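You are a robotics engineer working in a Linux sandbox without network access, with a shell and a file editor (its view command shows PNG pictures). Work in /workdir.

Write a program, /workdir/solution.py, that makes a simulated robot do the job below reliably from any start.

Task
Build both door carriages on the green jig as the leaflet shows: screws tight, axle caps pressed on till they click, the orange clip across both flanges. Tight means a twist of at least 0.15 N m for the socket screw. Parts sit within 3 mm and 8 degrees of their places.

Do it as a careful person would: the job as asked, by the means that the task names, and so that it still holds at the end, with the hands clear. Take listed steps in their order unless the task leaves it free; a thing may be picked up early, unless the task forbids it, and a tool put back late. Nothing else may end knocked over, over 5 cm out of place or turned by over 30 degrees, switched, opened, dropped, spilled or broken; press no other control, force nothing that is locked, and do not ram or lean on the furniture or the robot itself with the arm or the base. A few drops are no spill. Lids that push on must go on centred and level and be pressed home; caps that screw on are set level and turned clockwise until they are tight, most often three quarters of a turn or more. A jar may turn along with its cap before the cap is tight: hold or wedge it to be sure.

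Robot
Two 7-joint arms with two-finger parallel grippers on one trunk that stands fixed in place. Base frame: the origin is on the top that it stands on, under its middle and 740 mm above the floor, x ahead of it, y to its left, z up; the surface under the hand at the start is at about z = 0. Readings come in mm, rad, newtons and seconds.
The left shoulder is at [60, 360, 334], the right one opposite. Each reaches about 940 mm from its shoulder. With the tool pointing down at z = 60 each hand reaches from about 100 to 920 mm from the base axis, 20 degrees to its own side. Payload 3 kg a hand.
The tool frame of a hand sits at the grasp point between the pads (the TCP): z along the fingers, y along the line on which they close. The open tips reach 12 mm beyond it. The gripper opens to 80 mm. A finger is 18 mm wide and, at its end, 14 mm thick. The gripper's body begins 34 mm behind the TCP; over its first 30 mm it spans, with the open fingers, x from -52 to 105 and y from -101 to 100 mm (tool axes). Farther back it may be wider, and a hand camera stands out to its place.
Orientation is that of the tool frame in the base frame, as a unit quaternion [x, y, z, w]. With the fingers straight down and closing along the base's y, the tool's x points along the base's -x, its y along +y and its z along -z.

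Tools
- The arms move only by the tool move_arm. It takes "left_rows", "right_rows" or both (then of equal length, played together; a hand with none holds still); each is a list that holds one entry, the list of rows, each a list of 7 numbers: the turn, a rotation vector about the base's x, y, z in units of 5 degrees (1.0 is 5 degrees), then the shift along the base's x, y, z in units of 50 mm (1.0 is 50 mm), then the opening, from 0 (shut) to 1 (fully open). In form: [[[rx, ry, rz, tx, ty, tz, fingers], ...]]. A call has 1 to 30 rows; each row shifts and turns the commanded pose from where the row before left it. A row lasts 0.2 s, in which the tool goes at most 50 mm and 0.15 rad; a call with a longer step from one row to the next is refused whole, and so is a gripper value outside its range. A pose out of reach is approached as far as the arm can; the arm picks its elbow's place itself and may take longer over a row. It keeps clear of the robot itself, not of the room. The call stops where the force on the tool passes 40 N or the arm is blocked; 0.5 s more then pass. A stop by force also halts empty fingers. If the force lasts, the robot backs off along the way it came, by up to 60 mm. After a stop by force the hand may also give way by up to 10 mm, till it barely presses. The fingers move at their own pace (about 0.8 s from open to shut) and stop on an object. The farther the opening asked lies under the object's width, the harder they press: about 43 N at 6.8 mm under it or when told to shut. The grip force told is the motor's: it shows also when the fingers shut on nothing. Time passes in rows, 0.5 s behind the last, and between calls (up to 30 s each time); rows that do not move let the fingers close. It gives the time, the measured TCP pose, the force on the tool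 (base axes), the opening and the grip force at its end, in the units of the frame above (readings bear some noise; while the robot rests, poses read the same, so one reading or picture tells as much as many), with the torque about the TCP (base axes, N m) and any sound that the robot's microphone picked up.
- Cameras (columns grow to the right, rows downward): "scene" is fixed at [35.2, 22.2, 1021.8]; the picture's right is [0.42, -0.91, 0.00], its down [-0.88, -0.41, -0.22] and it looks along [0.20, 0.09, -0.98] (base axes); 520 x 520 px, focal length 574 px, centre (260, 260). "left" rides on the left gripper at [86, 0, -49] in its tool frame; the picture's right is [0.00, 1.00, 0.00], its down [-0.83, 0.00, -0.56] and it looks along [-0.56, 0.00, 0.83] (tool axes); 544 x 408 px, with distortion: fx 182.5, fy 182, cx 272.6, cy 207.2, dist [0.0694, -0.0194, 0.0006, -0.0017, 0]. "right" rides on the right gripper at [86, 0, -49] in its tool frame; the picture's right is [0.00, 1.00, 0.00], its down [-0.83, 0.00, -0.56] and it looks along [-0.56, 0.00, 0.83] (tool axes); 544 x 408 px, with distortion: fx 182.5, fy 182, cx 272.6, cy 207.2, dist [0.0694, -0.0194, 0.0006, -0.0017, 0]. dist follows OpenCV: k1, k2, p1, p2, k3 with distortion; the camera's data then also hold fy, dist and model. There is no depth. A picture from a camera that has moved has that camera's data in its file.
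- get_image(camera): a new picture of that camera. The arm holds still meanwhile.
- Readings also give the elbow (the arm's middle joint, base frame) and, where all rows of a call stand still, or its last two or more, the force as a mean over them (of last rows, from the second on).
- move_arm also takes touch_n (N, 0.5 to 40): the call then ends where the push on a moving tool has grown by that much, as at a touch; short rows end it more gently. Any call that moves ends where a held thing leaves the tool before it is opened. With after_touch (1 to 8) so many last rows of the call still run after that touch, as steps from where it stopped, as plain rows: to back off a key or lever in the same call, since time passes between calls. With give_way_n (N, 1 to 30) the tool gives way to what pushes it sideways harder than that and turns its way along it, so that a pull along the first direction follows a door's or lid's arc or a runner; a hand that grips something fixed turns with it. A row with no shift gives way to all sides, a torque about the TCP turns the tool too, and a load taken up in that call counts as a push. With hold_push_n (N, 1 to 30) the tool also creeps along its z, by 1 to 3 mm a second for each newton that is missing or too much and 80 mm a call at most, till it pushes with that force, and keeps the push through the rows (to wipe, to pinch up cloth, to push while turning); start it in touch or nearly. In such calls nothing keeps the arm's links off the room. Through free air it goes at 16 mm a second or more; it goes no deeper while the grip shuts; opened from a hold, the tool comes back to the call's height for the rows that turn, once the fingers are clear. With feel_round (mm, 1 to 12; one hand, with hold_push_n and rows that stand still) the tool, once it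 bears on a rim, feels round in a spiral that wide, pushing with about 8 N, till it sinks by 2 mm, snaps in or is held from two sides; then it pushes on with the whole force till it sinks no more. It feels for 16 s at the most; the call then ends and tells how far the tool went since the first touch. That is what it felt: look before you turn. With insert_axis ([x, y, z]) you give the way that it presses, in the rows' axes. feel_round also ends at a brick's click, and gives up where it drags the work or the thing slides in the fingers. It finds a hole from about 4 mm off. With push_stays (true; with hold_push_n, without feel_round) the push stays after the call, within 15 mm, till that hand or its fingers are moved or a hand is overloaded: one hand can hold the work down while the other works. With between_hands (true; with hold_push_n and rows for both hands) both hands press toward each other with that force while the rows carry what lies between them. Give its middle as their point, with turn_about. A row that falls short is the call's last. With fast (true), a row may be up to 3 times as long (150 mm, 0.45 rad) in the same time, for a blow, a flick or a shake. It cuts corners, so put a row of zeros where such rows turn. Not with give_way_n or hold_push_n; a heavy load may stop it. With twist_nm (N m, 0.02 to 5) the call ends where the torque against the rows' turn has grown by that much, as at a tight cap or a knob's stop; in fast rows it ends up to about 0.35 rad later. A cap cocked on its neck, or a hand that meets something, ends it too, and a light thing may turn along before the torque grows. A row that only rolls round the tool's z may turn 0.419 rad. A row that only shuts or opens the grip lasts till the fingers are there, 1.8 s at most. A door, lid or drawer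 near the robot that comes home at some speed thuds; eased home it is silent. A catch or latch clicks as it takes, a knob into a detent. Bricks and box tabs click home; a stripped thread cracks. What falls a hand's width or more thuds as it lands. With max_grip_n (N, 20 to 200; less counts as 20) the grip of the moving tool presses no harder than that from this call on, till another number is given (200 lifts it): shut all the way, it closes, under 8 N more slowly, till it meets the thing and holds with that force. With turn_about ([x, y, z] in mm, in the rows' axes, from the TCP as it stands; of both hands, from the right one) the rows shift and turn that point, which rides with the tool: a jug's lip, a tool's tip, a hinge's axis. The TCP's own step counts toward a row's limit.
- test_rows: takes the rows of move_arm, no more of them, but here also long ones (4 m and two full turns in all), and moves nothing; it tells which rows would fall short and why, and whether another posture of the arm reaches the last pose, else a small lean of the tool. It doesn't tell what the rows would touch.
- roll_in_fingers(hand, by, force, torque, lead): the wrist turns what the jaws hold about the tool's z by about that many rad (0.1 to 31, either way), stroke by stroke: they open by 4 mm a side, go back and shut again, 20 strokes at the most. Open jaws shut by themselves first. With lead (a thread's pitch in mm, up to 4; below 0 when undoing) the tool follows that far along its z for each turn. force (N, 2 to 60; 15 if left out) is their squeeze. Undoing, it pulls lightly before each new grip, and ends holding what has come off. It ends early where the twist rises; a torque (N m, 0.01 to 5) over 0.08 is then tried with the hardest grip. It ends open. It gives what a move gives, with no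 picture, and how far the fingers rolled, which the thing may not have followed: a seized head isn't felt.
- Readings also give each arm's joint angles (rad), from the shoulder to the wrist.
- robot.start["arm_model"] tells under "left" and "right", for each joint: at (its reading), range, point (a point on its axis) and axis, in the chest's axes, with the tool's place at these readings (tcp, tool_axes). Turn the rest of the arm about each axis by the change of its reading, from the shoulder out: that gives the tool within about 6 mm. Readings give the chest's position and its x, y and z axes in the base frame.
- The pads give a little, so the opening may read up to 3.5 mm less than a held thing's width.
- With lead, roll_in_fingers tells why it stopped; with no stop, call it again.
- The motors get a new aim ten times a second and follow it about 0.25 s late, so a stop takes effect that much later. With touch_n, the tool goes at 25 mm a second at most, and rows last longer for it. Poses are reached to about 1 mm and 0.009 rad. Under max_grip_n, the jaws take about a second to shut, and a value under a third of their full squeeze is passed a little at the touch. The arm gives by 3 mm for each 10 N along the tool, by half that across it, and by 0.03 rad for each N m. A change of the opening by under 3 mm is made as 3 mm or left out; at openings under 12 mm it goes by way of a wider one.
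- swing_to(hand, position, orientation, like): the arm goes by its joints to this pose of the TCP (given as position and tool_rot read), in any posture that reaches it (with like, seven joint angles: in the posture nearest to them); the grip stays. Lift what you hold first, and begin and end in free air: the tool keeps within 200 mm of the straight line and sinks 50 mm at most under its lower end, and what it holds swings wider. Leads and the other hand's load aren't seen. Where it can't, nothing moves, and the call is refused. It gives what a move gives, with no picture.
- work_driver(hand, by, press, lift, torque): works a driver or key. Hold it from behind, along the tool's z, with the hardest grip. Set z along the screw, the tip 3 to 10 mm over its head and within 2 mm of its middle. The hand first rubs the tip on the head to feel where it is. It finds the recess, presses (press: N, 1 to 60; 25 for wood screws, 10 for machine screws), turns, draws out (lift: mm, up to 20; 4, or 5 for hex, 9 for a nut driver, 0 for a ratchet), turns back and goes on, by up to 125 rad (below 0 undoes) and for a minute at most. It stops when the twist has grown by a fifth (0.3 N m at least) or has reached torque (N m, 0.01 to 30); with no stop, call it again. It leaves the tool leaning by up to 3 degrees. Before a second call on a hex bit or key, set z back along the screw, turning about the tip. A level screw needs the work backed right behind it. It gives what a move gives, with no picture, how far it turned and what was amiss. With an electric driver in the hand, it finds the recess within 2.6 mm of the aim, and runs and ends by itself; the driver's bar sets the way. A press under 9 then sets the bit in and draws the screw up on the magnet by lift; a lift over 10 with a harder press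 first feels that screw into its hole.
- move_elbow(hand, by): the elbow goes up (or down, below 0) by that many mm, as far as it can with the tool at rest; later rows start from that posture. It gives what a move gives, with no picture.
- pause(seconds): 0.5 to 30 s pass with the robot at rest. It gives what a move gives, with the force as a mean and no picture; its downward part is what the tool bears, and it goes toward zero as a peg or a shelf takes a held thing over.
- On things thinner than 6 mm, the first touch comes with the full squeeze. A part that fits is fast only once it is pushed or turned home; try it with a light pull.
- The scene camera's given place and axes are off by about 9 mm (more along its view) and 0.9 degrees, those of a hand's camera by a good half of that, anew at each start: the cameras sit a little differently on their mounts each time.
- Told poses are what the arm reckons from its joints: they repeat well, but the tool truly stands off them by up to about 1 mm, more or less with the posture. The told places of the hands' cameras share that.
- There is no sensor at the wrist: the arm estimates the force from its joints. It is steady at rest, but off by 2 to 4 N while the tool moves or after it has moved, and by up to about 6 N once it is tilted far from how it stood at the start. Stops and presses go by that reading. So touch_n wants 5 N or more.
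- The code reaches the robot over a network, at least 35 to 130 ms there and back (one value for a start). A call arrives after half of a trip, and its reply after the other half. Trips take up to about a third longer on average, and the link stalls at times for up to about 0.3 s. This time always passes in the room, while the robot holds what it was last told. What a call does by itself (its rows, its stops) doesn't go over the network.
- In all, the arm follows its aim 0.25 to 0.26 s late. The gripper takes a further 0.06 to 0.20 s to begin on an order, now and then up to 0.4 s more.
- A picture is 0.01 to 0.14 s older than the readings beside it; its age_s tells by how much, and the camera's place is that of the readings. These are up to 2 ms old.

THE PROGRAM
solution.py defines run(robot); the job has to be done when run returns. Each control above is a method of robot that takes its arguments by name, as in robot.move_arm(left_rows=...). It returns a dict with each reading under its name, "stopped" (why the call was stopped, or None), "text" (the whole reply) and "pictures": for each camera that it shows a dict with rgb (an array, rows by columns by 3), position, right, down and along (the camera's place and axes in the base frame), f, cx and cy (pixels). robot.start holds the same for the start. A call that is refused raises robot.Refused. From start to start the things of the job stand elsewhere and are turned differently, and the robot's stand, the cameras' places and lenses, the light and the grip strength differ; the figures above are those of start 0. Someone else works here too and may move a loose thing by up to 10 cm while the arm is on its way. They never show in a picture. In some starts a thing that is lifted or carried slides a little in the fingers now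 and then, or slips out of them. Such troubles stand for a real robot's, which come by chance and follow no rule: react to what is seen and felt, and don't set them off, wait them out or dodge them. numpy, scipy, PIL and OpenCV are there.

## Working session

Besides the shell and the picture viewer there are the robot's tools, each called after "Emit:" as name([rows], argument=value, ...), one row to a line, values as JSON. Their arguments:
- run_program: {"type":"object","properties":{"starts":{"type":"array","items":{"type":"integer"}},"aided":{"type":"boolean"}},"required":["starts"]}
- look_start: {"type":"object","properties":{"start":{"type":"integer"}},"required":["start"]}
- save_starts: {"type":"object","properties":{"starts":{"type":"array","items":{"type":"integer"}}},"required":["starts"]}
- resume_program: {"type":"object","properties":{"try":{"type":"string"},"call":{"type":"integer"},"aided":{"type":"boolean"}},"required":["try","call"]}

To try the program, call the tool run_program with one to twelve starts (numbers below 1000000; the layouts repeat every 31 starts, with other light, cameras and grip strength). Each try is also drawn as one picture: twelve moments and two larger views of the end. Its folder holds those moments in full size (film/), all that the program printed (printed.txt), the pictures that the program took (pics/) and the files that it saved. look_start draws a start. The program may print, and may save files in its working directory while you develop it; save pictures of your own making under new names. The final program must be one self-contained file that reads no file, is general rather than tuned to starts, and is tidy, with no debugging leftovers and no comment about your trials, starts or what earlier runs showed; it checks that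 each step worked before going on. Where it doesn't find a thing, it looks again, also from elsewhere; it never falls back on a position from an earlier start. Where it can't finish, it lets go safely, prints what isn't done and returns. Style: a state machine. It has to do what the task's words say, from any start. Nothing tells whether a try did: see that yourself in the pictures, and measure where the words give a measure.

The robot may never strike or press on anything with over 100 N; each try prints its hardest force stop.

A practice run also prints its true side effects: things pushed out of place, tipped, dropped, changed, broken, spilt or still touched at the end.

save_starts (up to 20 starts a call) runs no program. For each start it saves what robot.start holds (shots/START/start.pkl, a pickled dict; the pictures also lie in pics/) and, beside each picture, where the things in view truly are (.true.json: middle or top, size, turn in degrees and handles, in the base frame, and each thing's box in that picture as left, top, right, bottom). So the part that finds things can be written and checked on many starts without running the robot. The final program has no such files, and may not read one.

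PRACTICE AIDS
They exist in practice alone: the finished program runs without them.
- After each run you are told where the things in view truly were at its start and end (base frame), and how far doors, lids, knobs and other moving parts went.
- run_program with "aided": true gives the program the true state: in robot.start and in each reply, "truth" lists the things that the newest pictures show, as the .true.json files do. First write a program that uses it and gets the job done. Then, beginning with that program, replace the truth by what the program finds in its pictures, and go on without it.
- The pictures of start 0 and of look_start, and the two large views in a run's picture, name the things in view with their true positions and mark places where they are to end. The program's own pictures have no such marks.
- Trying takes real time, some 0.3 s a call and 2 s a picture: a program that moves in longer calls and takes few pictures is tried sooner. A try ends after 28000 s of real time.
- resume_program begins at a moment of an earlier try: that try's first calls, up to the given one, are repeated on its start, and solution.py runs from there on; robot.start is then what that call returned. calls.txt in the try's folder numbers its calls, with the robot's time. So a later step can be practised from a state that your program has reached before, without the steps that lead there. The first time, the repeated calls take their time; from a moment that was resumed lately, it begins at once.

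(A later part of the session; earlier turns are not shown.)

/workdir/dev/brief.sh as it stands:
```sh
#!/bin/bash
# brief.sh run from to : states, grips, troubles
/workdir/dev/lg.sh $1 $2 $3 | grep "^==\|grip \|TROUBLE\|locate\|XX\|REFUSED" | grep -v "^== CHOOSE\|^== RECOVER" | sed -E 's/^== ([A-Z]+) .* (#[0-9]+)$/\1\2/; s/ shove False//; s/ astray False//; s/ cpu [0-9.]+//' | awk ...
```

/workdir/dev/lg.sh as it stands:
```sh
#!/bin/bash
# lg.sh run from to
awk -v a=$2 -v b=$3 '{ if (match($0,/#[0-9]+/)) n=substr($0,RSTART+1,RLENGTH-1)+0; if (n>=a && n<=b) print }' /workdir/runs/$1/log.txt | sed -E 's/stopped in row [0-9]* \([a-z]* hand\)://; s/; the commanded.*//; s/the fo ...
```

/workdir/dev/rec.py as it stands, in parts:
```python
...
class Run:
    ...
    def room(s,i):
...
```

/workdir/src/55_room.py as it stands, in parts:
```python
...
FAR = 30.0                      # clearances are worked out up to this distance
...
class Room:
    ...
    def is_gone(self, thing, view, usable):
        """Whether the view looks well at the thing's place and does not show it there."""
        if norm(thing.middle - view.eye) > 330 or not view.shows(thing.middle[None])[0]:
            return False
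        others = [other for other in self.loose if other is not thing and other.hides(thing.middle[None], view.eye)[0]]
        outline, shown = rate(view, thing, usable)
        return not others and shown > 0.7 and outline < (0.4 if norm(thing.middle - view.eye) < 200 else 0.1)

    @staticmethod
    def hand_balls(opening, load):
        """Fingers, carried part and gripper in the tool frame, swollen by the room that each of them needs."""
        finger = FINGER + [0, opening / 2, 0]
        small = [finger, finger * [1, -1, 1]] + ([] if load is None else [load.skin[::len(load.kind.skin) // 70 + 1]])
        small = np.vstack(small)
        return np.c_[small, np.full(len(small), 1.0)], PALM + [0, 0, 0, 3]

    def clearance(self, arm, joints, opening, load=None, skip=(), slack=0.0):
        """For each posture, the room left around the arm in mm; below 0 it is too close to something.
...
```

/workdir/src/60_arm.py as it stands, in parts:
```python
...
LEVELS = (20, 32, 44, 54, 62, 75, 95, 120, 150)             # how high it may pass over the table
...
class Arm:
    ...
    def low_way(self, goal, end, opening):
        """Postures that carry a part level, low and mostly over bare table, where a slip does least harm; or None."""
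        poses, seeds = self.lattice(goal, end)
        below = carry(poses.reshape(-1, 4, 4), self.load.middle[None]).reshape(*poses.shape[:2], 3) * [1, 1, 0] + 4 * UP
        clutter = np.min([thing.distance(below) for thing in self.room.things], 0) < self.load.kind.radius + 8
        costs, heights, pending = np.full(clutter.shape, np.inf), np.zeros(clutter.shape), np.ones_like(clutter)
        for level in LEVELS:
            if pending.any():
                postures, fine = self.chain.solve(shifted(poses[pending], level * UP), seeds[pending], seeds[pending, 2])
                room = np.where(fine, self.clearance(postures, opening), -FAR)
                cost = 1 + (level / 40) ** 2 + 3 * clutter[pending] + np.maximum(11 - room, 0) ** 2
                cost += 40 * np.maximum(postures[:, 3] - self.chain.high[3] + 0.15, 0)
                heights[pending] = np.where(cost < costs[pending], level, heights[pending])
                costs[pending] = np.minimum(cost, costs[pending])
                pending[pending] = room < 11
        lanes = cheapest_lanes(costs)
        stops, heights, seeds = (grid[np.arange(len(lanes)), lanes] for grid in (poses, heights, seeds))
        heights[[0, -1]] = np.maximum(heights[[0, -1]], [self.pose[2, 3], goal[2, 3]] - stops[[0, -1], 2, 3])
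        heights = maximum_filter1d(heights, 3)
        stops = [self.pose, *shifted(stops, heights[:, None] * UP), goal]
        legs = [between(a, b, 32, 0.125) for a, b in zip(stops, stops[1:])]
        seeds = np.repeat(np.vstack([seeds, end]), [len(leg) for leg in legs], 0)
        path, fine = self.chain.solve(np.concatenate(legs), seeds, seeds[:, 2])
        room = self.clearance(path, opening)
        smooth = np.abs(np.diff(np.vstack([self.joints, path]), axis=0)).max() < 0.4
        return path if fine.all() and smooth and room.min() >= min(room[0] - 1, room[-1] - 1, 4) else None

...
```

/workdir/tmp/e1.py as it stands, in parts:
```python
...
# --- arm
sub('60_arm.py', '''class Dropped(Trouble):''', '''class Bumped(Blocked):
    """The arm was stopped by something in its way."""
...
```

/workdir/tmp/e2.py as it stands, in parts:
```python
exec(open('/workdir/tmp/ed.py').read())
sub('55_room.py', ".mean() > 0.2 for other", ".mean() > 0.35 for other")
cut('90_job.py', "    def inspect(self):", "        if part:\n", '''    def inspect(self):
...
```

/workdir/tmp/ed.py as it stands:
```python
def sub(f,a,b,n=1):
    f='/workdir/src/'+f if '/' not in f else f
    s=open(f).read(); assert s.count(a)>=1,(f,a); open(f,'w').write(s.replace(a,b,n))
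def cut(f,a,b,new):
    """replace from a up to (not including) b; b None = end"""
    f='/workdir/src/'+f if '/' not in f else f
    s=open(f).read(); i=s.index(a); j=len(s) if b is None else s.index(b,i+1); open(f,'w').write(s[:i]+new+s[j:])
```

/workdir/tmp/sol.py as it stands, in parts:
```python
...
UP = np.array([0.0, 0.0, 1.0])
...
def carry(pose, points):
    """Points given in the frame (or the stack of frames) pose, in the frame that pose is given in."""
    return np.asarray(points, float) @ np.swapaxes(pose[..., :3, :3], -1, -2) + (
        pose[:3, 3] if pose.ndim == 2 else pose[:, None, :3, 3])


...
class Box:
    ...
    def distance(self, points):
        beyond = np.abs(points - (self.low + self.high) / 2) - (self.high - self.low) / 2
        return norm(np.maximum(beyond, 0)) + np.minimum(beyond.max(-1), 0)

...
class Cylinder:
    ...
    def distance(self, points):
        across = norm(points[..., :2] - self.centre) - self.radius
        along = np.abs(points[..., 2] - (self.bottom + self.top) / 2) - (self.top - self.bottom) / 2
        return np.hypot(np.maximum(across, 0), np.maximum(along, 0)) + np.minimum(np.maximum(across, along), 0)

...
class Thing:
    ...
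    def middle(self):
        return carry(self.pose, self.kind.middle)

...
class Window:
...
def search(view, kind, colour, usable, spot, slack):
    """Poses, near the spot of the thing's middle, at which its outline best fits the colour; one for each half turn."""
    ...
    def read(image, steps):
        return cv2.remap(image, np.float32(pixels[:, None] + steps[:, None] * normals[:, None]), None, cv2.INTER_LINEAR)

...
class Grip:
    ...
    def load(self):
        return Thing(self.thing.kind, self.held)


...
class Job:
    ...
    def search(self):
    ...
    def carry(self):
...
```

```bash
cd /workdir; for s in 0 9 10 6 1 3; do python - <<E
import re
L=open('runs/041_start$s/log.txt').read().split('== ')
for b in L:
    if b.startswith('TIGHTEN'):
        st=''.join('T' if 'torque grew' in l else ('.' if "1.0}" in l else 'o') for l in b.split('\n') if 'twist_nm' in l)
        g=re.findall(r'g(\d\d\.\d)',b)
        print($s,st,g[3] if g else '',[ (m) for m in re.findall(r"STEADY.*?sup (\S+)",b)], 'TROUBLE' in b)
E
done; grep -h TROUBLE runs/041*/log.txt | sed -E 's/(left|right) //g' | sort | uniq -c | sort -rn; dev/lg.sh 041_start0 247 300 | grep -v " test\|refit" | head -70
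```

```text
0 ....................oTTT 42.9 ['0.42', '0.64'] False
0 ....................TToT 42.7 ['0.25', '0.61'] False
9 ....................TTT 34.4 ['0.34', '0.47'] False
9 ....................TTT 34.8 ['0.21', '0.37'] False
10 ....................oTTT 36.7 ['0.26', '0.48'] False
10 ....................TTT 36.6 ['0.36', '0.68'] False
6 ....................TTT 36.2 ['0.34', '0.53'] False
6 ....................oTToT 36.1 ['0.39', '0.77'] False
1 ....................TTT 40.3 ['0.41', '0.77'] False
1 ....................ooTTT 39.7 ['0.41', '0.64'] False
3 ....................TTT 35.3 ['0.34', '0.54'] False
3 ....................ooTTT 35.2 ['0.34', '0.80'] False
     45   !! TROUBLE the part the fingers
     15   !! TROUBLE no way to take a cap
      5   !! TROUBLE the cap on the axle of the bracket does not sit in its place
      3   !! TROUBLE the wheel on the axle of the bracket does not sit in its place
      2   !! TROUBLE the fingers met something on their way to the block
      2   !! TROUBLE the bracket does not sit in its place
      2   !! TROUBLE the block on the bracket does not sit in its place
      1   !! TROUBLE the screw in the bracket does not sit in its place
      1   !! TROUBLE the clip does not sit in its place
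 #247 398.4 l n=1  at [293.4,5.4,73.9] F[2.9,0.4,-0.3] op 0.0  
 !! TROUBLE the part left the fingers
== RECOVER block on the right bracket #247
 #248 399.5 l n=1  at [293.4,5.4,73.9] F[2.9,0.4,-0.2] op 20.0  
 #249 401.1 l n=5  at [297.9,6.2,123.8] F[1.2,-1.1,-0.8] op 20.0  
== CHECK block on the right bracket #249
 #250 look l [61]
 #251 406.2 l n=22  at [249.5,-9,100.1] F[2.6,0.1,1.8] op 80.1  
 #252 look l [62]
 !! TROUBLE the block on the right bracket does not sit in its place
== RECOVER block on the right bracket #252
== CHOOSE block on the right bracket #252
== SEARCH block on the right bracket #252
 #253 408.1 l n=6  at [251.8,5.4,187.8] F[1.8,-0.5,-2] op 80.1  
 #254 look l [63]
== CHOOSE block on the right bracket #254
== INSPECT block on the right bracket #254
 #255 410.3 l n=6  at [311.1,-17.9,85.2] F[0,-1.3,1.2] op 80.1  
 #256 look l [64]
 #257 414.8 l n=19  at [343.5,2.1,97] F[1.5,-1.3,-1.2] op 80.1  
 #258 look l [65]
 #259 421.3 l n=28  at [352,0.6,92.5] F[2.1,0.6,0.1] op 80.1  
 #260 422.6 l n=4  at [347.1,-0.9,95.5] F[2.6,0,-0.3] op 80.1  
 #261 look l [66]
 locate block [345.6,-0.3,10.4] tilt 90 out 0.83 sup 0.59 shown 1.00 TRUE d=[1.4,1.3,0.6] yaw=94.0 tilt=90
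== CHOOSE block on the right bracket #261
 grip block [345.6,-0.3,10.4] left direct=False yaw -158 tilt 20 shove False astray True at [-6.2,4.8,21] w 14 op 40.0 cost 59.0 cpu 4.1
== APPROACH block on the right bracket #262
 #264 432.2 l n=15  at [334.6,3.1,56] F[0.5,-0.6,1.1] op 40.0  
 #266 look l [67]
== PICK block on the right bracket #266
 #267 433.4 l n=2  at [335.7,3.5,44.6] F[1.1,-0.5,0.3] op 40.0  
 #268 435.1 l n=6 {'touch_n': 9} at [339.1,4.3,30.2] F[1.2,-1,1.7] op 40.0  [" TOUCH
 !! TROUBLE the fingers met something on their way to the block
== RECOVER block on the right bracket #268
 #269 436.6 l n=5  at [330.4,1.8,79.5] F[0.7,0.7,-1.4] op 40.0  
== CHOOSE block on the right bracket #269
== INSPECT block on the right bracket #269
 #270 438.3 l n=5  at [306.1,-0.2,85.7] F[2.7,-0.4,-0.7] op 80.1  
 #271 look l [68]
 #272 443.6 l n=23  at [343.2,2,94.4] F[0.7,0.3,0.1] op 80.1  
 #273 look l [69]
 #274 446.9 l n=13  at [346,2.9,96.5] F[3.2,0.5,0.9] op 80.1  
 #275 449.1 swing l n=0  at [345.6,3.1,95.9] F[4.1,0.8,-0.3] op 80.1  
 #276 look l [70]
 locate block [345.6,-1.1,9.9] tilt 89 out 0.84 sup 0.65 shown 1.00 TRUE d=[1.4,1.1,1.1] yaw=127.0 tilt=90
== CHOOSE block on the right bracket #276
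 grip block [345.6,-1.1,9.9] left direct=False yaw 5 tilt 45 shove False astray True at [0.4,5.7,20.4] w 14 op 31.0 cost 62.8 cpu 4.1
== APPROACH block on the right bracket #277
 #279 459.4 l n=19  at [359.7,6.9,52.4] F[0.9,-0.5,2.4] op 31.5  
 #281 look l [71]
== PICK block on the right bracket #281
 #282 460.7 l n=2  at [355.3,6.3,42.7] F[1.2,1.1,1.8] op 31.5  
 #283 462.7 l n=6 {'touch_n': 9} at [348.5,5.6,24.4] F[1.4,0.1,0.3] op 31.5  [" TOUCH
 !! TROUBLE the fingers met something on their way to the block
== RECOVER block on the right bracket #283
 #284 464.3 l n=5  at [366.6,7.2,71.2] F[1.1,0.2,-1.7] op 31.5  
== CHOOSE block on the right bracket #284
== INSPECT block on the right bracket #284
 #285 465.7 l n=4  at [406.9,0.1,70.2] F[0.9,-0.6,0.8] op 79.6  
 #286 look l [72]
 #287 469.0 l n=13  at [345,2.4,94.6] F[1.4,-1.3,-1] op 79.6  
 #288 look l [73]
 #289 475.1 l n=27  at [347.2,-1.9,94.9] F[0.2,-2.5,0.8] op 79.6  
 #290 look l [74]
 locate block [346.5,-1.1,10.5] tilt 90 out 0.85 sup 0.65 shown 1.00 TRUE d=[0.5,1.1,0.5] yaw=128.0 tilt=90
== CHOOSE block on the right bracket #290
 grip block [346.5,-1.1,10.5] left direct=False yaw 10 tilt 45 shove False astray True at [-2.2,5.7,21.1] w 14 op 32.0 cost 71.9 cpu 0.4
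== APPROACH block on the right bracket #290
 #292 483.6 l n=28  at [358.8,16.2,71.8] F[1.9,0.6,-0.7] op 32.1  
```

```bash
cd /workdir; n=$(grep -n "passed its limit" runs/041_start3/log.txt | head -1 | sed -E 's/.*#([0-9]+) .*/\1/'); dev/lg.sh 041_start3 $((n-14)) $((n+6)); dev/lg.sh 041_start9 815 845
```

```text
 #359 526.6 l n=1  at [260.9,54.5,53.2] F[1.7,1.1,-0.7] op 18.6 T[-0.35,0.02,05] g0.0 
 #360 528.0 l n=4  at [261,54.7,52.8] F[1.6,-1.4,-1] op 18.6 T[0.01,03,-0.17] g0.0 
 #361 528.9 l n=1  at [260.6,55,52.6] F[-1.1,0.3,-1.4] op 12.0 T[0,06,-0.16] g35.0 
 #362 530.3 l n=4 {'twist_nm': 1.0} at [260.7,54.8,52.7] F[-3.4,0.2,-2.8] op 12.0 T[0.13,0.02,02] g34.7 
 #363 531.2 l n=1  at [261.3,54.6,53] F[0.8,-1.4,-2.1] op 18.9 T[0.02,0.06,06] g0.2 
 #364 532.6 l n=4  at [260.9,54.6,53.1] F[4.1,1.5,-1.8] op 18.9 T[-0.29,0.33,-0.1] g0.1 
 #365 533.5 l n=1  at [260.6,54.9,53] F[1.2,2.8,-0.9] op 12.1 T[-0.27,0.24,09] g35.9 
 #366 534.9 l n=4 {'twist_nm': 1.0} at [260.6,54.7,52.8] F[-3.1,-1,-0.9] op 12.1 T[0.1,02,0.01] g35.0 
 #367 536.3 l n=1  at [260.9,54.4,52.9] F[0,-2.2,-1.9] op 19.1 T[0.07,04,0.01] g0.0 
 #368 537.8 l n=4  at [261.3,54.9,53.1] F[2.8,0.7,0.4] op 19.1 T[-0.16,0.23,0] g0.0 
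 #369 538.9 l n=1  at [261,55.2,52.9] F[0.9,2.6,-0.5] op 12.0 T[-0.15,0.15,03] g34.9 
 #370 540.3 l n=4 {'twist_nm': 1.0} at [260.6,54.6,52.7] F[0.8,0.7,-0.8] op 12.0 T[-0.24,0.02,06] g34.9 
 #371 541.7 l n=1  at [260.6,54.6,52.6] F[1.7,0.2,-0.6] op 18.9 T[-0.21,0.01,05] g0.0 
 #372 543.1 l n=4  at [261.3,54.8,53] F[1.8,-2.8,0.7] op 18.9 T[0.14,0.11,09] g0.1 
 #373 544.2 l n=1  at [261,55.4,53.1] F[1.3,0.2,-0.3] op 10.5 T[08,0.08,06] g35.2 [' the force on the tool passed its limit at 40 N (the readings are from after the stop)
 #374 545.6 l n=4 {'twist_nm': 1.0} at [260.7,54.9,52.9] F[1.8,0.2,-2.1] op 10.5 T[-0.25,0.21,-0.13] g34.5 
 #375 547.0 l n=1  at [260.7,54.9,52.8] F[1.9,0.9,-2.4] op 18.5 T[-0.31,0.26,08] g0.1 
 #376 548.4 l n=4  at [260.9,55.3,53] F[3.3,-1.4,-2.8] op 18.5 T[0.06,0.26,0.05] g0.1 
 #377 549.3 l n=1  at [260.8,55.6,53.1] F[2.3,-0.6,-2.5] op 10.5 T[0.06,0.32,04] g35.3 
 #378 550.7 l n=4 {'twist_nm': 1.0} at [260.5,54.9,52.8] F[0.2,0.8,-1.5] op 10.5 T[-0.24,0.02,-0.14] g35.2 
 #379 552.1 l n=1  at [260.8,55.3,52.7] F[0.3,1.2,-1.1] op 18.5 T[-0.26,0,07] g0.1 
 #815 1194.1 r n=6 {'touch_n': 9} at [457.6,25.9,14.6] F[1.9,-1,-1.1] op 31.2  
 #816 1195.2 r n=1  at [456.8,26.3,14.7] F[1.1,-2.1,-0.6] op 14.8  
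 #817 look r [143]
 refit cap ['GRIPPED'] moved [-0.1,0.1,0] turn [0,0,0] sup 0.57 out 0.71 fill 0.94 -> [457.3,26.3,5.1] 0.0 TRUE d=[1.7,0.7,0.9] yaw=-48.0 tilt=0
 #818 1196.6 r n=3  at [456.7,25.9,36.8] F[1,-0.5,-0.8] op 14.8  
== CARRY cap on the left axle of the left bracket #818
 #819 1197.9 r n=2  at [466.9,53.4,36] F[0.1,-0.8,-0.3] op 14.8  
 XX forced drop cap [467.3,53.4,26.4]
 #820 1199.4 r n=2  at [465.6,97.8,35.3] F[0.9,-1.1,-0.8] op 21.6  
 #821 1200.4 r n=1  at [465.6,97.8,35.3] F[0.8,-1.1,-0.8] op 0.0  
 !! TROUBLE the part left the fingers
== RECOVER cap on the left axle of the left bracket #821
 #822 1201.4 r n=1  at [465.6,97.8,35.2] F[0.8,-1,-0.8] op 20.0  
 #823 1203.1 r n=5  at [465.2,97.2,85.6] F[0.7,0.1,-1.3] op 20.0  
== CHOOSE cap on the left axle of the left bracket #823
== SEARCH cap on the left axle of the left bracket #823
 #824 1205.2 r n=7  at [486.6,98.2,165.4] F[0.9,-0.1,-1.8] op 80.0  
 #825 look r [144]
== CHOOSE cap on the left axle of the left bracket #825
== INSPECT cap on the left axle of the left bracket #825
 #826 1208.8 r n=14  at [472.1,113.2,67.9] F[1.7,-0.8,-0.6] op 80.0  
 #827 look r [145]
 #828 1212.6 r n=15  at [476.2,70.3,80.1] F[1.9,-0.9,-0.2] op 80.0  
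 #829 look r [146]
 #830 1219.1 r n=28  at [480.7,63.5,102.5] F[1,-1.1,-1.4] op 80.0  
 #831 1221.9 r n=11  at [468.2,65.7,81.2] F[1.7,-1,-0.1] op 80.0  
 #832 1223.5 swing r n=0  at [469,66.6,80.8] F[1.2,-0.9,-1.6] op 80.0  
 #833 look r [147]
 locate cap [471.4,70.3,4.3] tilt 0 out 0.88 sup 0.76 shown 1.00 TRUE d=[0.6,-0.3,1.7] yaw=-39.0 tilt=0
== CHOOSE cap on the left axle of the left bracket #833
 grip cap [193.4,-54.6,5.1] right direct=True yaw -105 tilt -0 shove False astray False at [0,0,14.5] w 16 op 31.0 cost 1.0 cpu 1.3
== APPROACH cap on the left axle of the left bracket #833
 #834 test every row is in reach
 #835 1228.9 r n=9  at [192.8,-54.5,69.4] F[0.9,-0.7,-0.2] op 31.2  
 #836 test every row is in reach
 #837 look r [148]
 refit cap ['ON_TOP'] moved [0,0,0] turn [0,0,0] sup 0.78 out 0.90 fill 1.00 -> [193.8,-54.4,5.1] 0 TRUE d=[0.2,0.4,0.9] yaw=43.0 tilt=0
== PICK cap on the left axle of the left bracket #837
 #838 1230.5 r n=3  at [194.8,-53.8,38.3] F[0.5,-0.3,-0.6] op 31.2  
 #839 1231.5 r n=2  at [193.3,-53.8,38.2] F[2.6,0.7,-0.1] op 31.2  
 #840 1232.5 r n=2  at [194.2,-54.6,38] F[1.2,0.6,-0.9] op 31.2  
 #841 1234.3 r n=6 {'touch_n': 9} at [193.9,-53.8,14.5] F[1,-0.7,-0.8] op 31.2  
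 #842 1235.5 r n=1  at [193.4,-53.9,14] F[0.4,-0.5,-0.2] op 14.8  
 #843 look r [149]
 refit cap ['GRIPPED'] moved [0.1,0.1,0] turn [0,0,0] sup 0.54 out 0.88 fill 1.00 -> [193.4,-54.2,5.1] 0 TRUE d=[0.6,0.2,0.9] yaw=43.0 tilt=0
 #844 1236.8 r n=3  at [193.4,-53.9,36.2] F[0.7,-1.7,-1] op 14.8  
== CARRY cap on the left axle of the left bracket #844
 #845 1241.7 r n=19  at [331.3,242.6,72] F[1,0,-1.2] op 14.8  
```

```bash
cd /workdir; for d in runs/*; do [ -f $d/log.txt ] || continue; python - $d <<'E'
import sys,re
d=sys.argv[1]; L=open(d+'/log.txt').read().split('\n')
for i,l in enumerate(L):
    if 'left the fingers' in l and 'TROUBLE' in l and not any('XX forced' in x for x in L[max(0,i-5):i]):
        k=max(j for j in range(i) if L[j].startswith('== PICK'))
        mv=[x for x in L[k:i] if ' move_' in x or 'swing' in x]
        g=max(j for j,x in enumerate(mv) if 'touch_n' in x)+1
        f=lambda x:re.search(r'#\d+ ([\d.]+).*?n=(\d+).* at (\[.*?\])',x).groups()
        print(d[5:],L[k][8:22],[f(x) for x in mv[g:]][:1],[f(x) for x in mv[g+1:]][-3:])
E
done
```

```text
025_start3 block on the l [('196.1', '1', '[414.1, -464.2, 15.5]')] [('197.6', '4', '[416.5, -459.2, 70.3]'), ('204.2', '28', '[438.4, -32.4, 252.9]'), ('206.5', '9', '[408.1, -58.1, 62.1]')]
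025_start3 wheel on the l [('960.3', '1', '[424.9, 397.6, 13.9]')] [('961.7', '4', '[425.0, 397.7, 69.0]'), ('965.7', '23', '[385.4, 54.8, 69.7]')]
025_start3 wheel on the l [('978.7', '1', '[406.7, 91.0, 14.5]')] [('980.1', '4', '[406.5, 90.9, 68.5]'), ('982.5', '9', '[283.6, -57.9, 72.9]')]
025_start3 wheel on the r [('1024.9', '1', '[261.7, 552.0, 15.2]')] [('1028.3', '6', '[268.7, 553.2, 91.6]'), ('1030.8', '0', '[266.2, 555.1, 94.3]'), ('1036.2', '28', '[474.0, 195.5, 103.9]')]
027_start11 wheel on the r [('770.2', '1', '[197.4, 421.0, 15.8]')] [('772.0', '5', '[202.9, 440.9, 67.3]'), ('774.9', '19', '[300.7, 338.8, 63.6]')]
027_start11 wheel on the r [('787.6', '1', '[286.5, 366.8, 16.7]')] [('789.4', '5', '[293.5, 374.2, 70.8]'), ('792.5', '12', '[296.9, 159.0, 62.9]')]
027_start11 cap on the rig [('885.5', '1', '[309.2, -322.2, 15.3]')] [('887.3', '5', '[307.3, -316.6, 69.7]'), ('888.9', '28', '[358.9, -311.9, 128.7]')]
031_start34 left bracket # [('284.7', '1', '[261.7, 553.0, 15.6]')] [('286.1', '5', '[264.8, 555.9, 69.7]')]
031_start36 left bracket # [('105.3', '1', '[186.3, -378.1, 20.8]')] [('106.8', '4', '[195.1, -392.5, 51.7]'), ('109.7', '28', '[294.4, -421.8, 97.5]')]
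032_start3 wheel on the l [('664.9', '1', '[422.3, 398.1, 13.8]')] [('666.1', '3', '[422.3, 397.9, 35.6]'), ('670.5', '27', '[363.2, 56.3, 33.6]')]
032_start4 right bracket  [('153.2', '1', '[318.5, 421.2, 22.0]')] [('154.5', '3', '[320.3, 421.8, 44.3]'), ('156.3', '28', '[340.7, 414.2, 105.6]')]
041_start3 wheel on the r [('893.9', '1', '[437.7, 90.3, 14.0]')] [('895.1', '3', '[438.0, 90.7, 36.4]'), ('897.2', '12', '[373.0, 18.8, 41.2]')]
```

```bash
cd /workdir; dev/brief.sh 041_start9 845 945 | cut -c1-220 | head -20;  dev/brief.sh 033_start9 0 2000 | grep -B3 -m1 "locate cap \[303" | cut -c1-200; grep -h -A0 "XX forced drop \(cap\|screw\)" runs/041*/log.txt runs/033*/log.txt | wc -l
```

```text
FIT#849 CHECK#857 
 grip cap [471.4,70.3,5.1] right direct=True yaw 26 tilt -0 at [0,0,14.5] w 16 op 31.0 cost 1.1
APPROACH#858 
 grip cap [470.7,70,5.1] right direct=True yaw 30 tilt -0 at [0,0,14.5] w 16 op 31.0 cost 0.1
APPROACH#864 PICK#868 CARRY#875 FIT#879 CHECK#887 
 grip cap [202.6,-97.3,5.1] right direct=True yaw 90 tilt 11 at [0,0.8,15.4] w 16 op 31.0 cost 2.8
APPROACH#888 PICK#892 CARRY#897 FIT#900 CHECK#908 
 !! TROUBLE no way to take a cap
INSPECT#909 
 locate cap [308,226.8,30.4] tilt 121 out 0.78 sup 0.65 shown 1.00 TRUE d=[1,1.2,-0.4] yaw=152.0 tilt=120
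 !! TROUBLE no way to take a cap
INSPECT#916 
 locate cap [308.2,227,30.4] tilt 121 out 0.71 sup 0.67 shown 1.00 TRUE d=[0.8,1,-0.4] yaw=152.0 tilt=120
 !! TROUBLE no way to take a cap
INSPECT#924 
 locate cap [308.4,226.9,30.4] tilt 120 out 0.71 sup 0.69 shown 1.00 TRUE d=[0.6,1.1,-0.4] yaw=152.0 tilt=120
 !! TROUBLE no way to take a cap
INSPECT#930 
 locate cap [308,226.7,30.5] tilt 121 out 0.78 sup 0.68 shown 1.00 TRUE d=[1,1.3,-0.5] yaw=152.0 tilt=120
 !! TROUBLE no way to take a cap
 XX forced drop cap [289.9,236.4,67.1]
 !! TROUBLE the part left the fingers
SEARCH#689 INSPECT#692 
 locate cap [303.2,230,28.3] tilt 179 out 0.63 sup 0.83 shown 0.98 TRUE d=[0.8,0,-0.3] yaw=-7.0 tilt=180
81
```

```bash
cd /workdir; cat > tmp/e3.py <<'E'
exec(open('/workdir/tmp/ed.py').read())
cut('60_arm.py', "        below = carry(poses.reshape", "        for level in LEVELS", '''        middles = carry(poses.reshape(-1, 4, 4), self.load.middle[None]).reshape(*poses.shape[:2], 3)
        harm = self.room.harm(middles, self.load.kind)
        costs, heights, pending = np.full(harm.shape, np.inf), np.zeros(harm.shape), np.ones(harm.shape, bool)
''')
sub('60_arm.py', "3 * clutter[pending]", "harm[pending]")
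sub('55_room.py', "    @staticmethod\n    def hand_balls", '''    def harm(self, points, kind):
        """A cost for carrying a part over each point: it is hard to get back from among things, most of all the work."""
        below = points * [1, 1, 0]
        things = np.min([thing.distance(below + 4 * UP) for thing in self.things], 0)
        work = np.min([thing.distance(below + 24 * UP) for thing in self.fitted], 0, initial=FAR)
        return 3 * (things < kind.radius + 8) + 8 * (work < 10)

    @staticmethod
    def hand_balls''')
E
python tmp/e3.py; python -c "
import numpy as np
print(np.min([],0,initial=30.), np.min([np.ones((2,2))*40],0,initial=30.))"; dev/build.sh
```

```text
30.0 [[30. 30.]
 [30. 30.]]
2520 solution.py
```

Emit:
run_program(starts=[12,13,14,15,16,17,18,19,20], aided=true)

```text
start 12: the program ran to its end; ended at 1224 s after 871 calls; force stops 0; side effects: none; picture: runs/042_start12/film.png
truly, at the start (base frame, mm): roller bracket middle [78.0, 181.0, 13.0], turned 150.0 degrees; anti-jump block middle [139.0, -512.0, 11.0], turned -155.0 degrees; door wheel middle [451.0, 195.0, 6.0], turned 156.0 degrees; roller bracket middle [421.0, -13.0, 13.0], turned -87.0 degrees; anti-jump block middle [494.0, -232.0, 11.0], turned 119.0 degrees; pair clip middle [438.0, -151.0, 9.0], turned 180.0 degrees; socket screw middle [493.0, -515.0, 5.0], turned -30.0 degrees; axle cap middle [189.0, -434.0, 6.0], turned -86.0 degrees; axle cap middle [395.0, -312.0, 6.0], turned -71.0 degrees; socket screw middle [482.0, -483.0, 5.0], turned 73.0 degrees; axle cap middle [215.0, -537.0, 6.0], turned 56.0 degrees; axle cap middle [245.0, -327.0, 6.0], turned -38.0 degrees; leaflet middle [651.0, -74.0, 133.0], turned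 -91.0 degrees; hex key middle [404.0, -544.0, 54.0], turned -63.0 degrees; screw holder middle [382.0, -499.0, 16.0], turned -63.0 degrees; leaflet middle [931.0, -120.0, 133.0], turned 90.0 degrees
truly, at the end (base frame, mm): roller bracket middle [317.0, -195.0, 31.0], turned -90.0 degrees; anti-jump block middle [324.0, -195.0, 33.0], turned -90.0 degrees; door wheel middle [332.0, -9.0, 30.0], turned -28.0 degrees; door wheel middle [331.0, -83.0, 30.0], turned -76.0 degrees; roller bracket middle [316.0, -45.0, 31.0], turned -90.0 degrees; anti-jump block middle [323.0, -45.0, 33.0], turned -90.0 degrees; door wheel middle [332.0, -158.0, 30.0], turned -109.0 degrees; door wheel middle [332.0, -232.0, 30.0], turned 9.0 degrees; pair clip middle [285.0, -120.0, 42.0], turned -89.0 degrees; socket screw middle [310.0, -195.0, 31.0], turned -30.0 degrees; axle cap middle [332.0, -232.0, 43.0], turned 164.0 degrees; axle cap middle [332.0, -8.0, 43.0], turned -119.0 degrees; socket screw middle [310.0, -45.0, 31.0], turned -29.0 degrees; axle cap middle [332.0, -82.0, 43.0], turned 71.0 degrees; axle cap middle [332.0, -158.0, 43.0], turned 37.0 degrees; hex key middle [404.0, -544.0, 54.0], turned -63.0 degrees
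Both carriages are built.
clock 1224 real 1757 cpu 57 calls 871 stage 8 search 2 inspect 2 shove 0 approach 31
#557 CARRY wheel: the part left the fingers

start 13: the program ran to its end; ended at 1104 s after 748 calls; force stops 0; side effects: none; picture: runs/042_start13/film.png
truly, at the start (base frame, mm): roller bracket middle [157.0, 93.0, 13.0], turned 168.0 degrees; anti-jump block middle [453.0, -268.0, 11.0], turned 84.0 degrees; door wheel middle [335.0, 308.0, 6.0], turned -171.0 degrees; roller bracket middle [459.0, 8.0, 13.0], turned 16.0 degrees; anti-jump block middle [446.0, -175.0, 11.0], turned 172.0 degrees; door wheel middle [242.0, 351.0, 6.0], turned -169.0 degrees; door wheel middle [323.0, 374.0, 6.0], turned -158.0 degrees; axle cap middle [134.0, -436.0, 6.0], turned -58.0 degrees; axle cap middle [308.0, -490.0, 6.0], turned -19.0 degrees; socket screw middle [225.0, -294.0, 6.0], turned 34.0 degrees; axle cap middle [400.0, -66.0, 6.0], turned 96.0 degrees; axle cap middle [344.0, -433.0, 6.0], turned 150.0 degrees; leaflet middle [645.0, 34.0, 133.0], turned -91.0 degrees; hex key middle [347.0, -357.0, 54.0], turned -95.0 degrees; screw holder middle [352.0, -307.0, 16.0], turned -95.0 degrees; leaflet middle [931.0, -20.0, 133.0], turned 90.0 degrees
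truly, at the end (base frame, mm): anti-jump block middle [324.0, -96.0, 33.0], turned -91.0 degrees; door wheel middle [332.0, -133.0, 30.0], turned -45.0 degrees; roller bracket middle [317.0, -96.0, 31.0], turned -91.0 degrees; door wheel middle [333.0, -59.0, 30.0], turned 176.0 degrees; axle cap middle [332.0, -59.0, 43.0], turned 72.0 degrees; axle cap middle [332.0, -133.0, 43.0], turned 119.0 degrees; hex key middle [347.0, -357.0, 54.0], turned -95.0 degrees; screw holder middle [352.0, -307.0, 16.0], turned -95.0 degrees
Both carriages are built.
clock 1104 real 1614 cpu 51 calls 748 stage 5 search 1 inspect 2 shove 1 approach 23

start 14: the program ran to its end; ended at 1348 s after 1134 calls; force stops 0; side effects: none; picture: runs/042_start14/film.png
truly, at the start (base frame, mm): roller bracket middle [458.0, 136.0, 13.0], turned 109.0 degrees; anti-jump block middle [609.0, -177.0, 11.0], turned 134.0 degrees; door wheel middle [430.0, 315.0, 6.0], turned -57.0 degrees; door wheel middle [283.0, 399.0, 6.0], turned -134.0 degrees; roller bracket middle [207.0, 485.0, 13.0], turned -14.0 degrees; anti-jump block middle [350.0, -154.0, 11.0], turned -74.0 degrees; door wheel middle [424.0, 429.0, 6.0], turned 40.0 degrees; door wheel middle [119.0, 255.0, 6.0], turned 6.0 degrees; pair clip middle [217.0, -70.0, 9.0], turned 68.0 degrees; socket screw middle [223.0, -297.0, 5.0], turned -126.0 degrees; axle cap middle [343.0, -208.0, 6.0], turned 8.0 degrees; axle cap middle [150.0, -271.0, 6.0], turned 84.0 degrees; socket screw middle [317.0, 115.0, 24.0], turned 84.0 degrees; axle cap middle [504.0, -27.0, 6.0], turned -90.0 degrees; axle cap middle [67.0, -139.0, 6.0], turned -92.0 degrees; leaflet middle [641.0, 111.0, 133.0], turned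 -91.0 degrees
truly, at the end (base frame, mm): roller bracket middle [316.0, 155.0, 31.0], turned -90.0 degrees; anti-jump block middle [324.0, 4.0, 33.0], turned -90.0 degrees; door wheel middle [332.0, 118.0, 30.0], turned -73.0 degrees; door wheel middle [332.0, 42.0, 30.0], turned 166.0 degrees; roller bracket middle [316.0, 4.0, 31.0], turned -90.0 degrees; anti-jump block middle [324.0, 155.0, 33.0], turned -90.0 degrees; door wheel middle [332.0, 192.0, 30.0], turned -65.0 degrees; door wheel middle [332.0, -33.0, 30.0], turned 82.0 degrees; pair clip middle [285.0, 80.0, 42.0], turned 90.0 degrees; socket screw middle [310.0, 5.0, 31.0], turned 107.0 degrees; axle cap middle [332.0, 192.0, 43.0], turned 22.0 degrees; axle cap middle [332.0, 41.0, 43.0], turned 39.0 degrees; socket screw middle [310.0, 155.0, 31.0], turned -38.0 degrees; axle cap middle [332.0, 118.0, 43.0], turned 0.0 degrees; axle cap middle [332.0, -33.0, 43.0], turned -137.0 degrees; hex key middle [362.0, -365.0, 54.0], turned -108.0 degrees
Both carriages are built.
clock 1348 real 1962 cpu 71 calls 1134 stage 10 search 2 inspect 5 shove 0 approach 34
#90 PICK bracket: the fingers met something on their way to the wheel
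#210 APPROACH bracket: the right arm cannot get at the wheel
#248 PICK bracket: the fingers met something on their way to the wheel
#681 CARRY screw: the part left the fingers
#823 PICK wheel: the fingers did not close on the wheel

start 15: the program ran to its end; ended at 1481 s after 979 calls; force stops 1, the hardest at 40 N; side effects: none; picture: runs/042_start15/film.png
truly, at the start (base frame, mm): roller bracket middle [454.0, 182.0, 13.0], turned -123.0 degrees; anti-jump block middle [156.0, -186.0, 11.0], turned -85.0 degrees; door wheel middle [386.0, 287.0, 6.0], turned 20.0 degrees; door wheel middle [433.0, -7.0, 6.0], turned -71.0 degrees; roller bracket middle [252.0, 305.0, 13.0], turned -55.0 degrees; anti-jump block middle [546.0, -424.0, 11.0], turned 61.0 degrees; door wheel middle [335.0, 93.0, 6.0], turned 144.0 degrees; pair clip middle [377.0, -342.0, 9.0], turned 51.0 degrees; socket screw middle [299.0, -487.0, 5.0], turned -108.0 degrees; axle cap middle [218.0, -274.0, 6.0], turned 68.0 degrees; axle cap middle [102.0, -507.0, 6.0], turned 104.0 degrees; socket screw middle [393.0, -272.0, 5.0], turned 2.0 degrees; axle cap middle [267.0, -424.0, 6.0], turned -68.0 degrees; axle cap middle [198.0, -369.0, 6.0], turned -20.0 degrees; hex key middle [399.0, -536.0, 54.0], turned -92.0 degrees; screw holder middle [401.0, -486.0, 16.0], turned -92.0 degrees
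truly, at the end (base frame, mm): roller bracket middle [317.0, -45.0, 31.0], turned -90.0 degrees; anti-jump block middle [323.0, -44.0, 33.0], turned -90.0 degrees; door wheel middle [332.0, -158.0, 30.0], turned -41.0 degrees; door wheel middle [332.0, -7.0, 30.0], turned 134.0 degrees; roller bracket middle [317.0, -195.0, 31.0], turned -90.0 degrees; anti-jump block middle [324.0, -195.0, 33.0], turned -89.0 degrees; door wheel middle [333.0, -81.0, 30.0], turned 129.0 degrees; door wheel middle [332.0, -232.0, 30.0], turned 170.0 degrees; pair clip middle [286.0, -121.0, 42.0], turned 90.0 degrees; socket screw middle [310.0, -45.0, 31.0], turned -39.0 degrees; axle cap middle [332.0, -8.0, 43.0], turned 82.0 degrees; axle cap middle [332.0, -158.0, 43.0], turned -119.0 degrees; socket screw middle [310.0, -195.0, 31.0], turned -6.0 degrees; axle cap middle [332.0, -82.0, 43.0], turned -82.0 degrees; axle cap middle [332.0, -232.0, 43.0], turned -168.0 degrees; hex key middle [399.0, -536.0, 54.0], turned -92.0 degrees
Both carriages are built.
clock 1481 real 2212 cpu 95 calls 979 stage 13 search 4 inspect 9 shove 0 approach 33
#72 FIT bracket: the left bracket did not go down
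#596 CARRY wheel: the part left the fingers
#780 STAGE cap: the part left the fingers
#835 STAGE cap: the part left the fingers

start 16: the program ran to its end; ended at 1113 s after 783 calls; force stops 0; side effects: none; picture: runs/042_start16/film.png
truly, at the start (base frame, mm): roller bracket middle [208.0, 79.0, 13.0], turned -91.0 degrees; anti-jump block middle [155.0, -470.0, 11.0], turned 119.0 degrees; roller bracket middle [481.0, 47.0, 13.0], turned 100.0 degrees; anti-jump block middle [228.0, -32.0, 11.0], turned 158.0 degrees; door wheel middle [347.0, 239.0, 6.0], turned -18.0 degrees; door wheel middle [406.0, 313.0, 6.0], turned 160.0 degrees; pair clip middle [426.0, -96.0, 9.0], turned -44.0 degrees; socket screw middle [218.0, -204.0, 6.0], turned -92.0 degrees; axle cap middle [221.0, -139.0, 6.0], turned 99.0 degrees; axle cap middle [320.0, -392.0, 6.0], turned 105.0 degrees; socket screw middle [209.0, -252.0, 5.0], turned -58.0 degrees; axle cap middle [343.0, -488.0, 6.0], turned -151.0 degrees; axle cap middle [336.0, -288.0, 6.0], turned 145.0 degrees; leaflet middle [638.0, -34.0, 133.0], turned -90.0 degrees; hex key middle [435.0, -407.0, 54.0], turned -110.0 degrees
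truly, at the end (base frame, mm): roller bracket middle [317.0, 55.0, 31.0], turned -89.0 degrees; anti-jump block middle [324.0, -95.0, 33.0], turned -90.0 degrees; door wheel middle [332.0, -58.0, 30.0], turned 85.0 degrees; door wheel middle [332.0, -132.0, 30.0], turned -71.0 degrees; roller bracket middle [316.0, -95.0, 31.0], turned -90.0 degrees; anti-jump block middle [323.0, 56.0, 33.0], turned -90.0 degrees; door wheel middle [332.0, 93.0, 30.0], turned 42.0 degrees; door wheel middle [332.0, 19.0, 30.0], turned 144.0 degrees; pair clip middle [285.0, -20.0, 42.0], turned -91.0 degrees; socket screw middle [310.0, 55.0, 31.0], turned -35.0 degrees; axle cap middle [332.0, -57.0, 43.0], turned 23.0 degrees; axle cap middle [332.0, -131.0, 43.0], turned -163.0 degrees; socket screw middle [310.0, -95.0, 31.0], turned -26.0 degrees; axle cap middle [332.0, 93.0, 43.0], turned -91.0 degrees; axle cap middle [332.0, 19.0, 43.0], turned -166.0 degrees; hex key middle [435.0, -407.0, 54.0], turned -110.0 degrees
Both carriages are built.
clock 1113 real 1723 cpu 63 calls 783 stage 5 search 0 inspect 3 shove 3 approach 21

start 17: the program ran to its end; ended at 767 s after 410 calls; force stops 0; side effects: none; picture: runs/042_start17/film.png
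truly, at the start (base frame, mm): roller bracket middle [247.0, 258.0, 13.0], turned 63.0 degrees; anti-jump block middle [407.0, -569.0, 11.0], turned 96.0 degrees; door wheel middle [518.0, 99.0, 6.0], turned -64.0 degrees; door wheel middle [273.0, 113.0, 6.0], turned 119.0 degrees; roller bracket middle [132.0, -90.0, 13.0], turned -98.0 degrees; anti-jump block middle [184.0, -201.0, 11.0], turned -32.0 degrees; door wheel middle [355.0, 91.0, 6.0], turned 101.0 degrees; door wheel middle [371.0, 419.0, 6.0], turned -57.0 degrees; pair clip middle [228.0, -470.0, 9.0], turned -65.0 degrees; socket screw middle [385.0, -152.0, 5.0], turned -130.0 degrees; axle cap middle [300.0, -511.0, 6.0], turned -103.0 degrees; axle cap middle [422.0, -300.0, 6.0], turned -5.0 degrees; socket screw middle [396.0, -339.0, 5.0], turned -110.0 degrees; axle cap middle [381.0, -299.0, 6.0], turned 119.0 degrees; axle cap middle [299.0, -374.0, 6.0], turned 124.0 degrees; leaflet middle [631.0, -209.0, 133.0], turned -91.0 degrees
truly, at the end (base frame, mm): roller bracket middle [316.0, -45.0, 31.0], turned -91.0 degrees; door wheel middle [273.0, 113.0, 6.0], turned 119.0 degrees; roller bracket middle [317.0, -195.0, 31.0], turned -91.0 degrees; anti-jump block middle [323.0, -45.0, 33.0], turned -91.0 degrees; door wheel middle [355.0, 91.0, 6.0], turned 101.0 degrees; door wheel middle [371.0, 419.0, 6.0], turned -57.0 degrees; pair clip middle [228.0, -470.0, 9.0], turned -65.0 degrees; socket screw middle [310.0, -45.0, 31.0], turned -5.0 degrees; axle cap middle [300.0, -511.0, 6.0], turned -103.0 degrees; axle cap middle [422.0, -300.0, 6.0], turned -5.0 degrees; socket screw middle [396.0, -339.0, 5.0], turned -110.0 degrees; axle cap middle [299.0, -374.0, 6.0],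 turned 124.0 degrees; hex key middle [470.0, -453.0, 54.0], turned -64.0 degrees; screw holder middle [448.0, -408.0, 16.0], turned -64.0 degrees
Not done: screw in the right bracket, wheel on the left axle of the left bracket, wheel on the right axle of the left bracket, wheel on the left axle of the right bracket, wheel on the right axle of the right bracket, cap on the left axle of the left bracket, cap on the right axle of the left bracket, cap on the left axle of the right bracket, cap on the right axle of the right bracket, clip (no way to take a screw).
clock 767 real 1087 cpu 82 calls 410 stage 1 search 0 inspect 14 shove 0 approach 6
#299 CHOOSE screw: no way to take a screw
#307 CHOOSE screw: no way to take a screw
#315 CHOOSE screw: no way to take a screw
#323 CHOOSE screw: no way to take a screw
#330 INSPECT screw: stopped in row 8 (right hand): the arm was blocked (arm near the robot
#340 CHOOSE screw: no way to take a screw
#348 CHOOSE screw: no way to take a screw
#356 CHOOSE screw: no way to take a screw

start 18: the program ran to its end; ended at 1023 s after 737 calls; force stops 1, the hardest at 40 N; side effects: none; picture: runs/042_start18/film.png
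truly, at the start (base frame, mm): roller bracket middle [202.0, 197.0, 13.0], turned 10.0 degrees; anti-jump block middle [220.0, -324.0, 11.0], turned 8.0 degrees; door wheel middle [456.0, -3.0, 6.0], turned -174.0 degrees; door wheel middle [158.0, 77.0, 6.0], turned -39.0 degrees; roller bracket middle [376.0, 119.0, 13.0], turned -91.0 degrees; door wheel middle [390.0, 244.0, 6.0], turned 19.0 degrees; pair clip middle [153.0, -153.0, 9.0], turned 171.0 degrees; socket screw middle [402.0, -330.0, 5.0], turned -135.0 degrees; axle cap middle [214.0, -454.0, 6.0], turned -42.0 degrees; axle cap middle [213.0, -238.0, 6.0], turned -40.0 degrees; socket screw middle [418.0, -172.0, 5.0], turned -86.0 degrees; axle cap middle [473.0, -79.0, 6.0], turned 101.0 degrees; axle cap middle [362.0, -369.0, 6.0], turned 168.0 degrees; leaflet middle [613.0, -184.0, 133.0], turned -89.0 degrees; hex key middle [377.0, -556.0, 54.0], turned -88.0 degrees; screw holder middle [375.0, -506.0, 16.0], turned -88.0 degrees
truly, at the end (base frame, mm): roller bracket middle [316.0, -195.0, 31.0], turned -90.0 degrees; anti-jump block middle [324.0, -46.0, 33.0], turned -90.0 degrees; door wheel middle [333.0, -8.0, 30.0], turned 96.0 degrees; door wheel middle [332.0, -158.0, 30.0], turned -24.0 degrees; roller bracket middle [317.0, -45.0, 31.0], turned -90.0 degrees; anti-jump block middle [323.0, -195.0, 33.0], turned -90.0 degrees; door wheel middle [332.0, -82.0, 30.0], turned -31.0 degrees; door wheel middle [332.0, -232.0, 30.0], turned -161.0 degrees; pair clip middle [285.0, -121.0, 42.0], turned -90.0 degrees; socket screw middle [310.0, -45.0, 31.0], turned -29.0 degrees; axle cap middle [332.0, -232.0, 43.0], turned 48.0 degrees; axle cap middle [332.0, -82.0, 43.0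], turned 52.0 degrees; socket screw middle [310.0, -195.0, 31.0], turned 2.0 degrees; axle cap middle [332.0, -8.0, 43.0], turned 24.0 degrees; axle cap middle [332.0, -158.0, 43.0], turned -177.0 degrees; hex key middle [377.0, -556.0, 54.0], turned -88.0 degrees
Both carriages are built.
clock 1023 real 1600 cpu 43 calls 737 stage 6 search 0 inspect 0 shove 0 approach 23

start 19: the program ran to its end; ended at 898 s after 670 calls; force stops 0; side effects: none; picture: runs/042_start19/film.png
truly, at the start (base frame, mm): roller bracket middle [388.0, 432.0, 13.0], turned -12.0 degrees; anti-jump block middle [216.0, -7.0, 11.0], turned 136.0 degrees; door wheel middle [407.0, 708.0, 6.0], turned 37.0 degrees; door wheel middle [177.0, 626.0, 6.0], turned -147.0 degrees; roller bracket middle [585.0, 552.0, 13.0], turned 100.0 degrees; anti-jump block middle [189.0, 180.0, 11.0], turned -119.0 degrees; door wheel middle [471.0, 221.0, 6.0], turned -11.0 degrees; door wheel middle [234.0, 523.0, 6.0], turned -156.0 degrees; pair clip middle [227.0, 268.0, 9.0], turned -93.0 degrees; socket screw middle [176.0, -250.0, 5.0], turned -60.0 degrees; axle cap middle [287.0, -58.0, 6.0], turned -128.0 degrees; axle cap middle [371.0, -83.0, 6.0], turned -131.0 degrees; socket screw middle [442.0, 0.0, 5.0], turned -27.0 degrees; axle cap middle [459.0, 160.0, 6.0], turned -99.0 degrees; axle cap middle [238.0, -246.0, 6.0], turned -99.0 degrees; leaflet middle [639.0, 178.0, 133.0], turned -93.0 degrees
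truly, at the end (base frame, mm): door wheel middle [332.0, 143.0, 30.0], turned 77.0 degrees; roller bracket middle [316.0, 105.0, 31.0], turned -90.0 degrees; anti-jump block middle [323.0, 105.0, 33.0], turned -90.0 degrees; door wheel middle [331.0, 69.0, 30.0], turned 98.0 degrees; pair clip middle [285.0, 180.0, 42.0], turned -89.0 degrees; axle cap middle [332.0, 142.0, 43.0], turned -103.0 degrees; socket screw middle [310.0, 105.0, 31.0], turned -41.0 degrees; axle cap middle [332.0, 68.0, 43.0], turned -70.0 degrees; hex key middle [402.0, -278.0, 54.0], turned -68.0 degrees
Both carriages are built.
clock 898 real 1370 cpu 41 calls 670 stage 3 search 0 inspect 0 shove 0 approach 19

start 20: the program ran to its end; ended at 1047 s after 740 calls; force stops 0; side effects: none; picture: runs/042_start20/film.png
truly, at the start (base frame, mm): roller bracket middle [454.0, 110.0, 13.0], turned 75.0 degrees; anti-jump block middle [486.0, -11.0, 11.0], turned -72.0 degrees; door wheel middle [261.0, 463.0, 6.0], turned 170.0 degrees; door wheel middle [373.0, 568.0, 6.0], turned -175.0 degrees; roller bracket middle [474.0, 392.0, 13.0], turned -27.0 degrees; anti-jump block middle [416.0, 4.0, 11.0], turned -152.0 degrees; door wheel middle [302.0, 283.0, 6.0], turned -103.0 degrees; door wheel middle [440.0, 247.0, 6.0], turned 139.0 degrees; pair clip middle [94.0, -149.0, 9.0], turned 75.0 degrees; socket screw middle [73.0, -208.0, 5.0], turned -50.0 degrees; axle cap middle [214.0, 26.0, 6.0], turned -144.0 degrees; axle cap middle [328.0, -141.0, 6.0], turned -171.0 degrees; socket screw middle [57.0, -155.0, 5.0], turned 112.0 degrees; axle cap middle [456.0, -102.0, 6.0], turned 162.0 degrees; axle cap middle [307.0, -258.0, 6.0], turned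 -117.0 degrees; leaflet middle [645.0, 70.0, 133.0], turned -91.0 degrees
truly, at the end (base frame, mm): roller bracket middle [317.0, 5.0, 31.0], turned -90.0 degrees; anti-jump block middle [323.0, 155.0, 33.0], turned -90.0 degrees; door wheel middle [332.0, -32.0, 30.0], turned 34.0 degrees; door wheel middle [332.0, 118.0, 30.0], turned 126.0 degrees; roller bracket middle [317.0, 155.0, 31.0], turned -90.0 degrees; anti-jump block middle [323.0, 5.0, 33.0], turned -90.0 degrees; door wheel middle [333.0, 41.0, 30.0], turned -148.0 degrees; door wheel middle [332.0, 193.0, 30.0], turned -161.0 degrees; pair clip middle [286.0, 80.0, 42.0], turned -90.0 degrees; socket screw middle [310.0, 5.0, 31.0], turned 149.0 degrees; axle cap middle [332.0, 41.0, 43.0], turned 140.0 degrees; axle cap middle [332.0, 118.0, 43.0], turned -141.0 degrees; socket screw middle [310.0, 155.0, 31.0], turned 146.0 degrees; axle cap middle [332.0, 192.0, 43.0], turned 133.0 degrees; axle cap middle [332.0, -33.0, 43.0], turned -103.0 degrees; hex key middle [437.0, -339.0, 54.0], turned -64.0 degrees
Both carriages are built.
clock 1047 real 1588 cpu 52 calls 740 stage 6 search 0 inspect 1 shove 1 approach 24
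```

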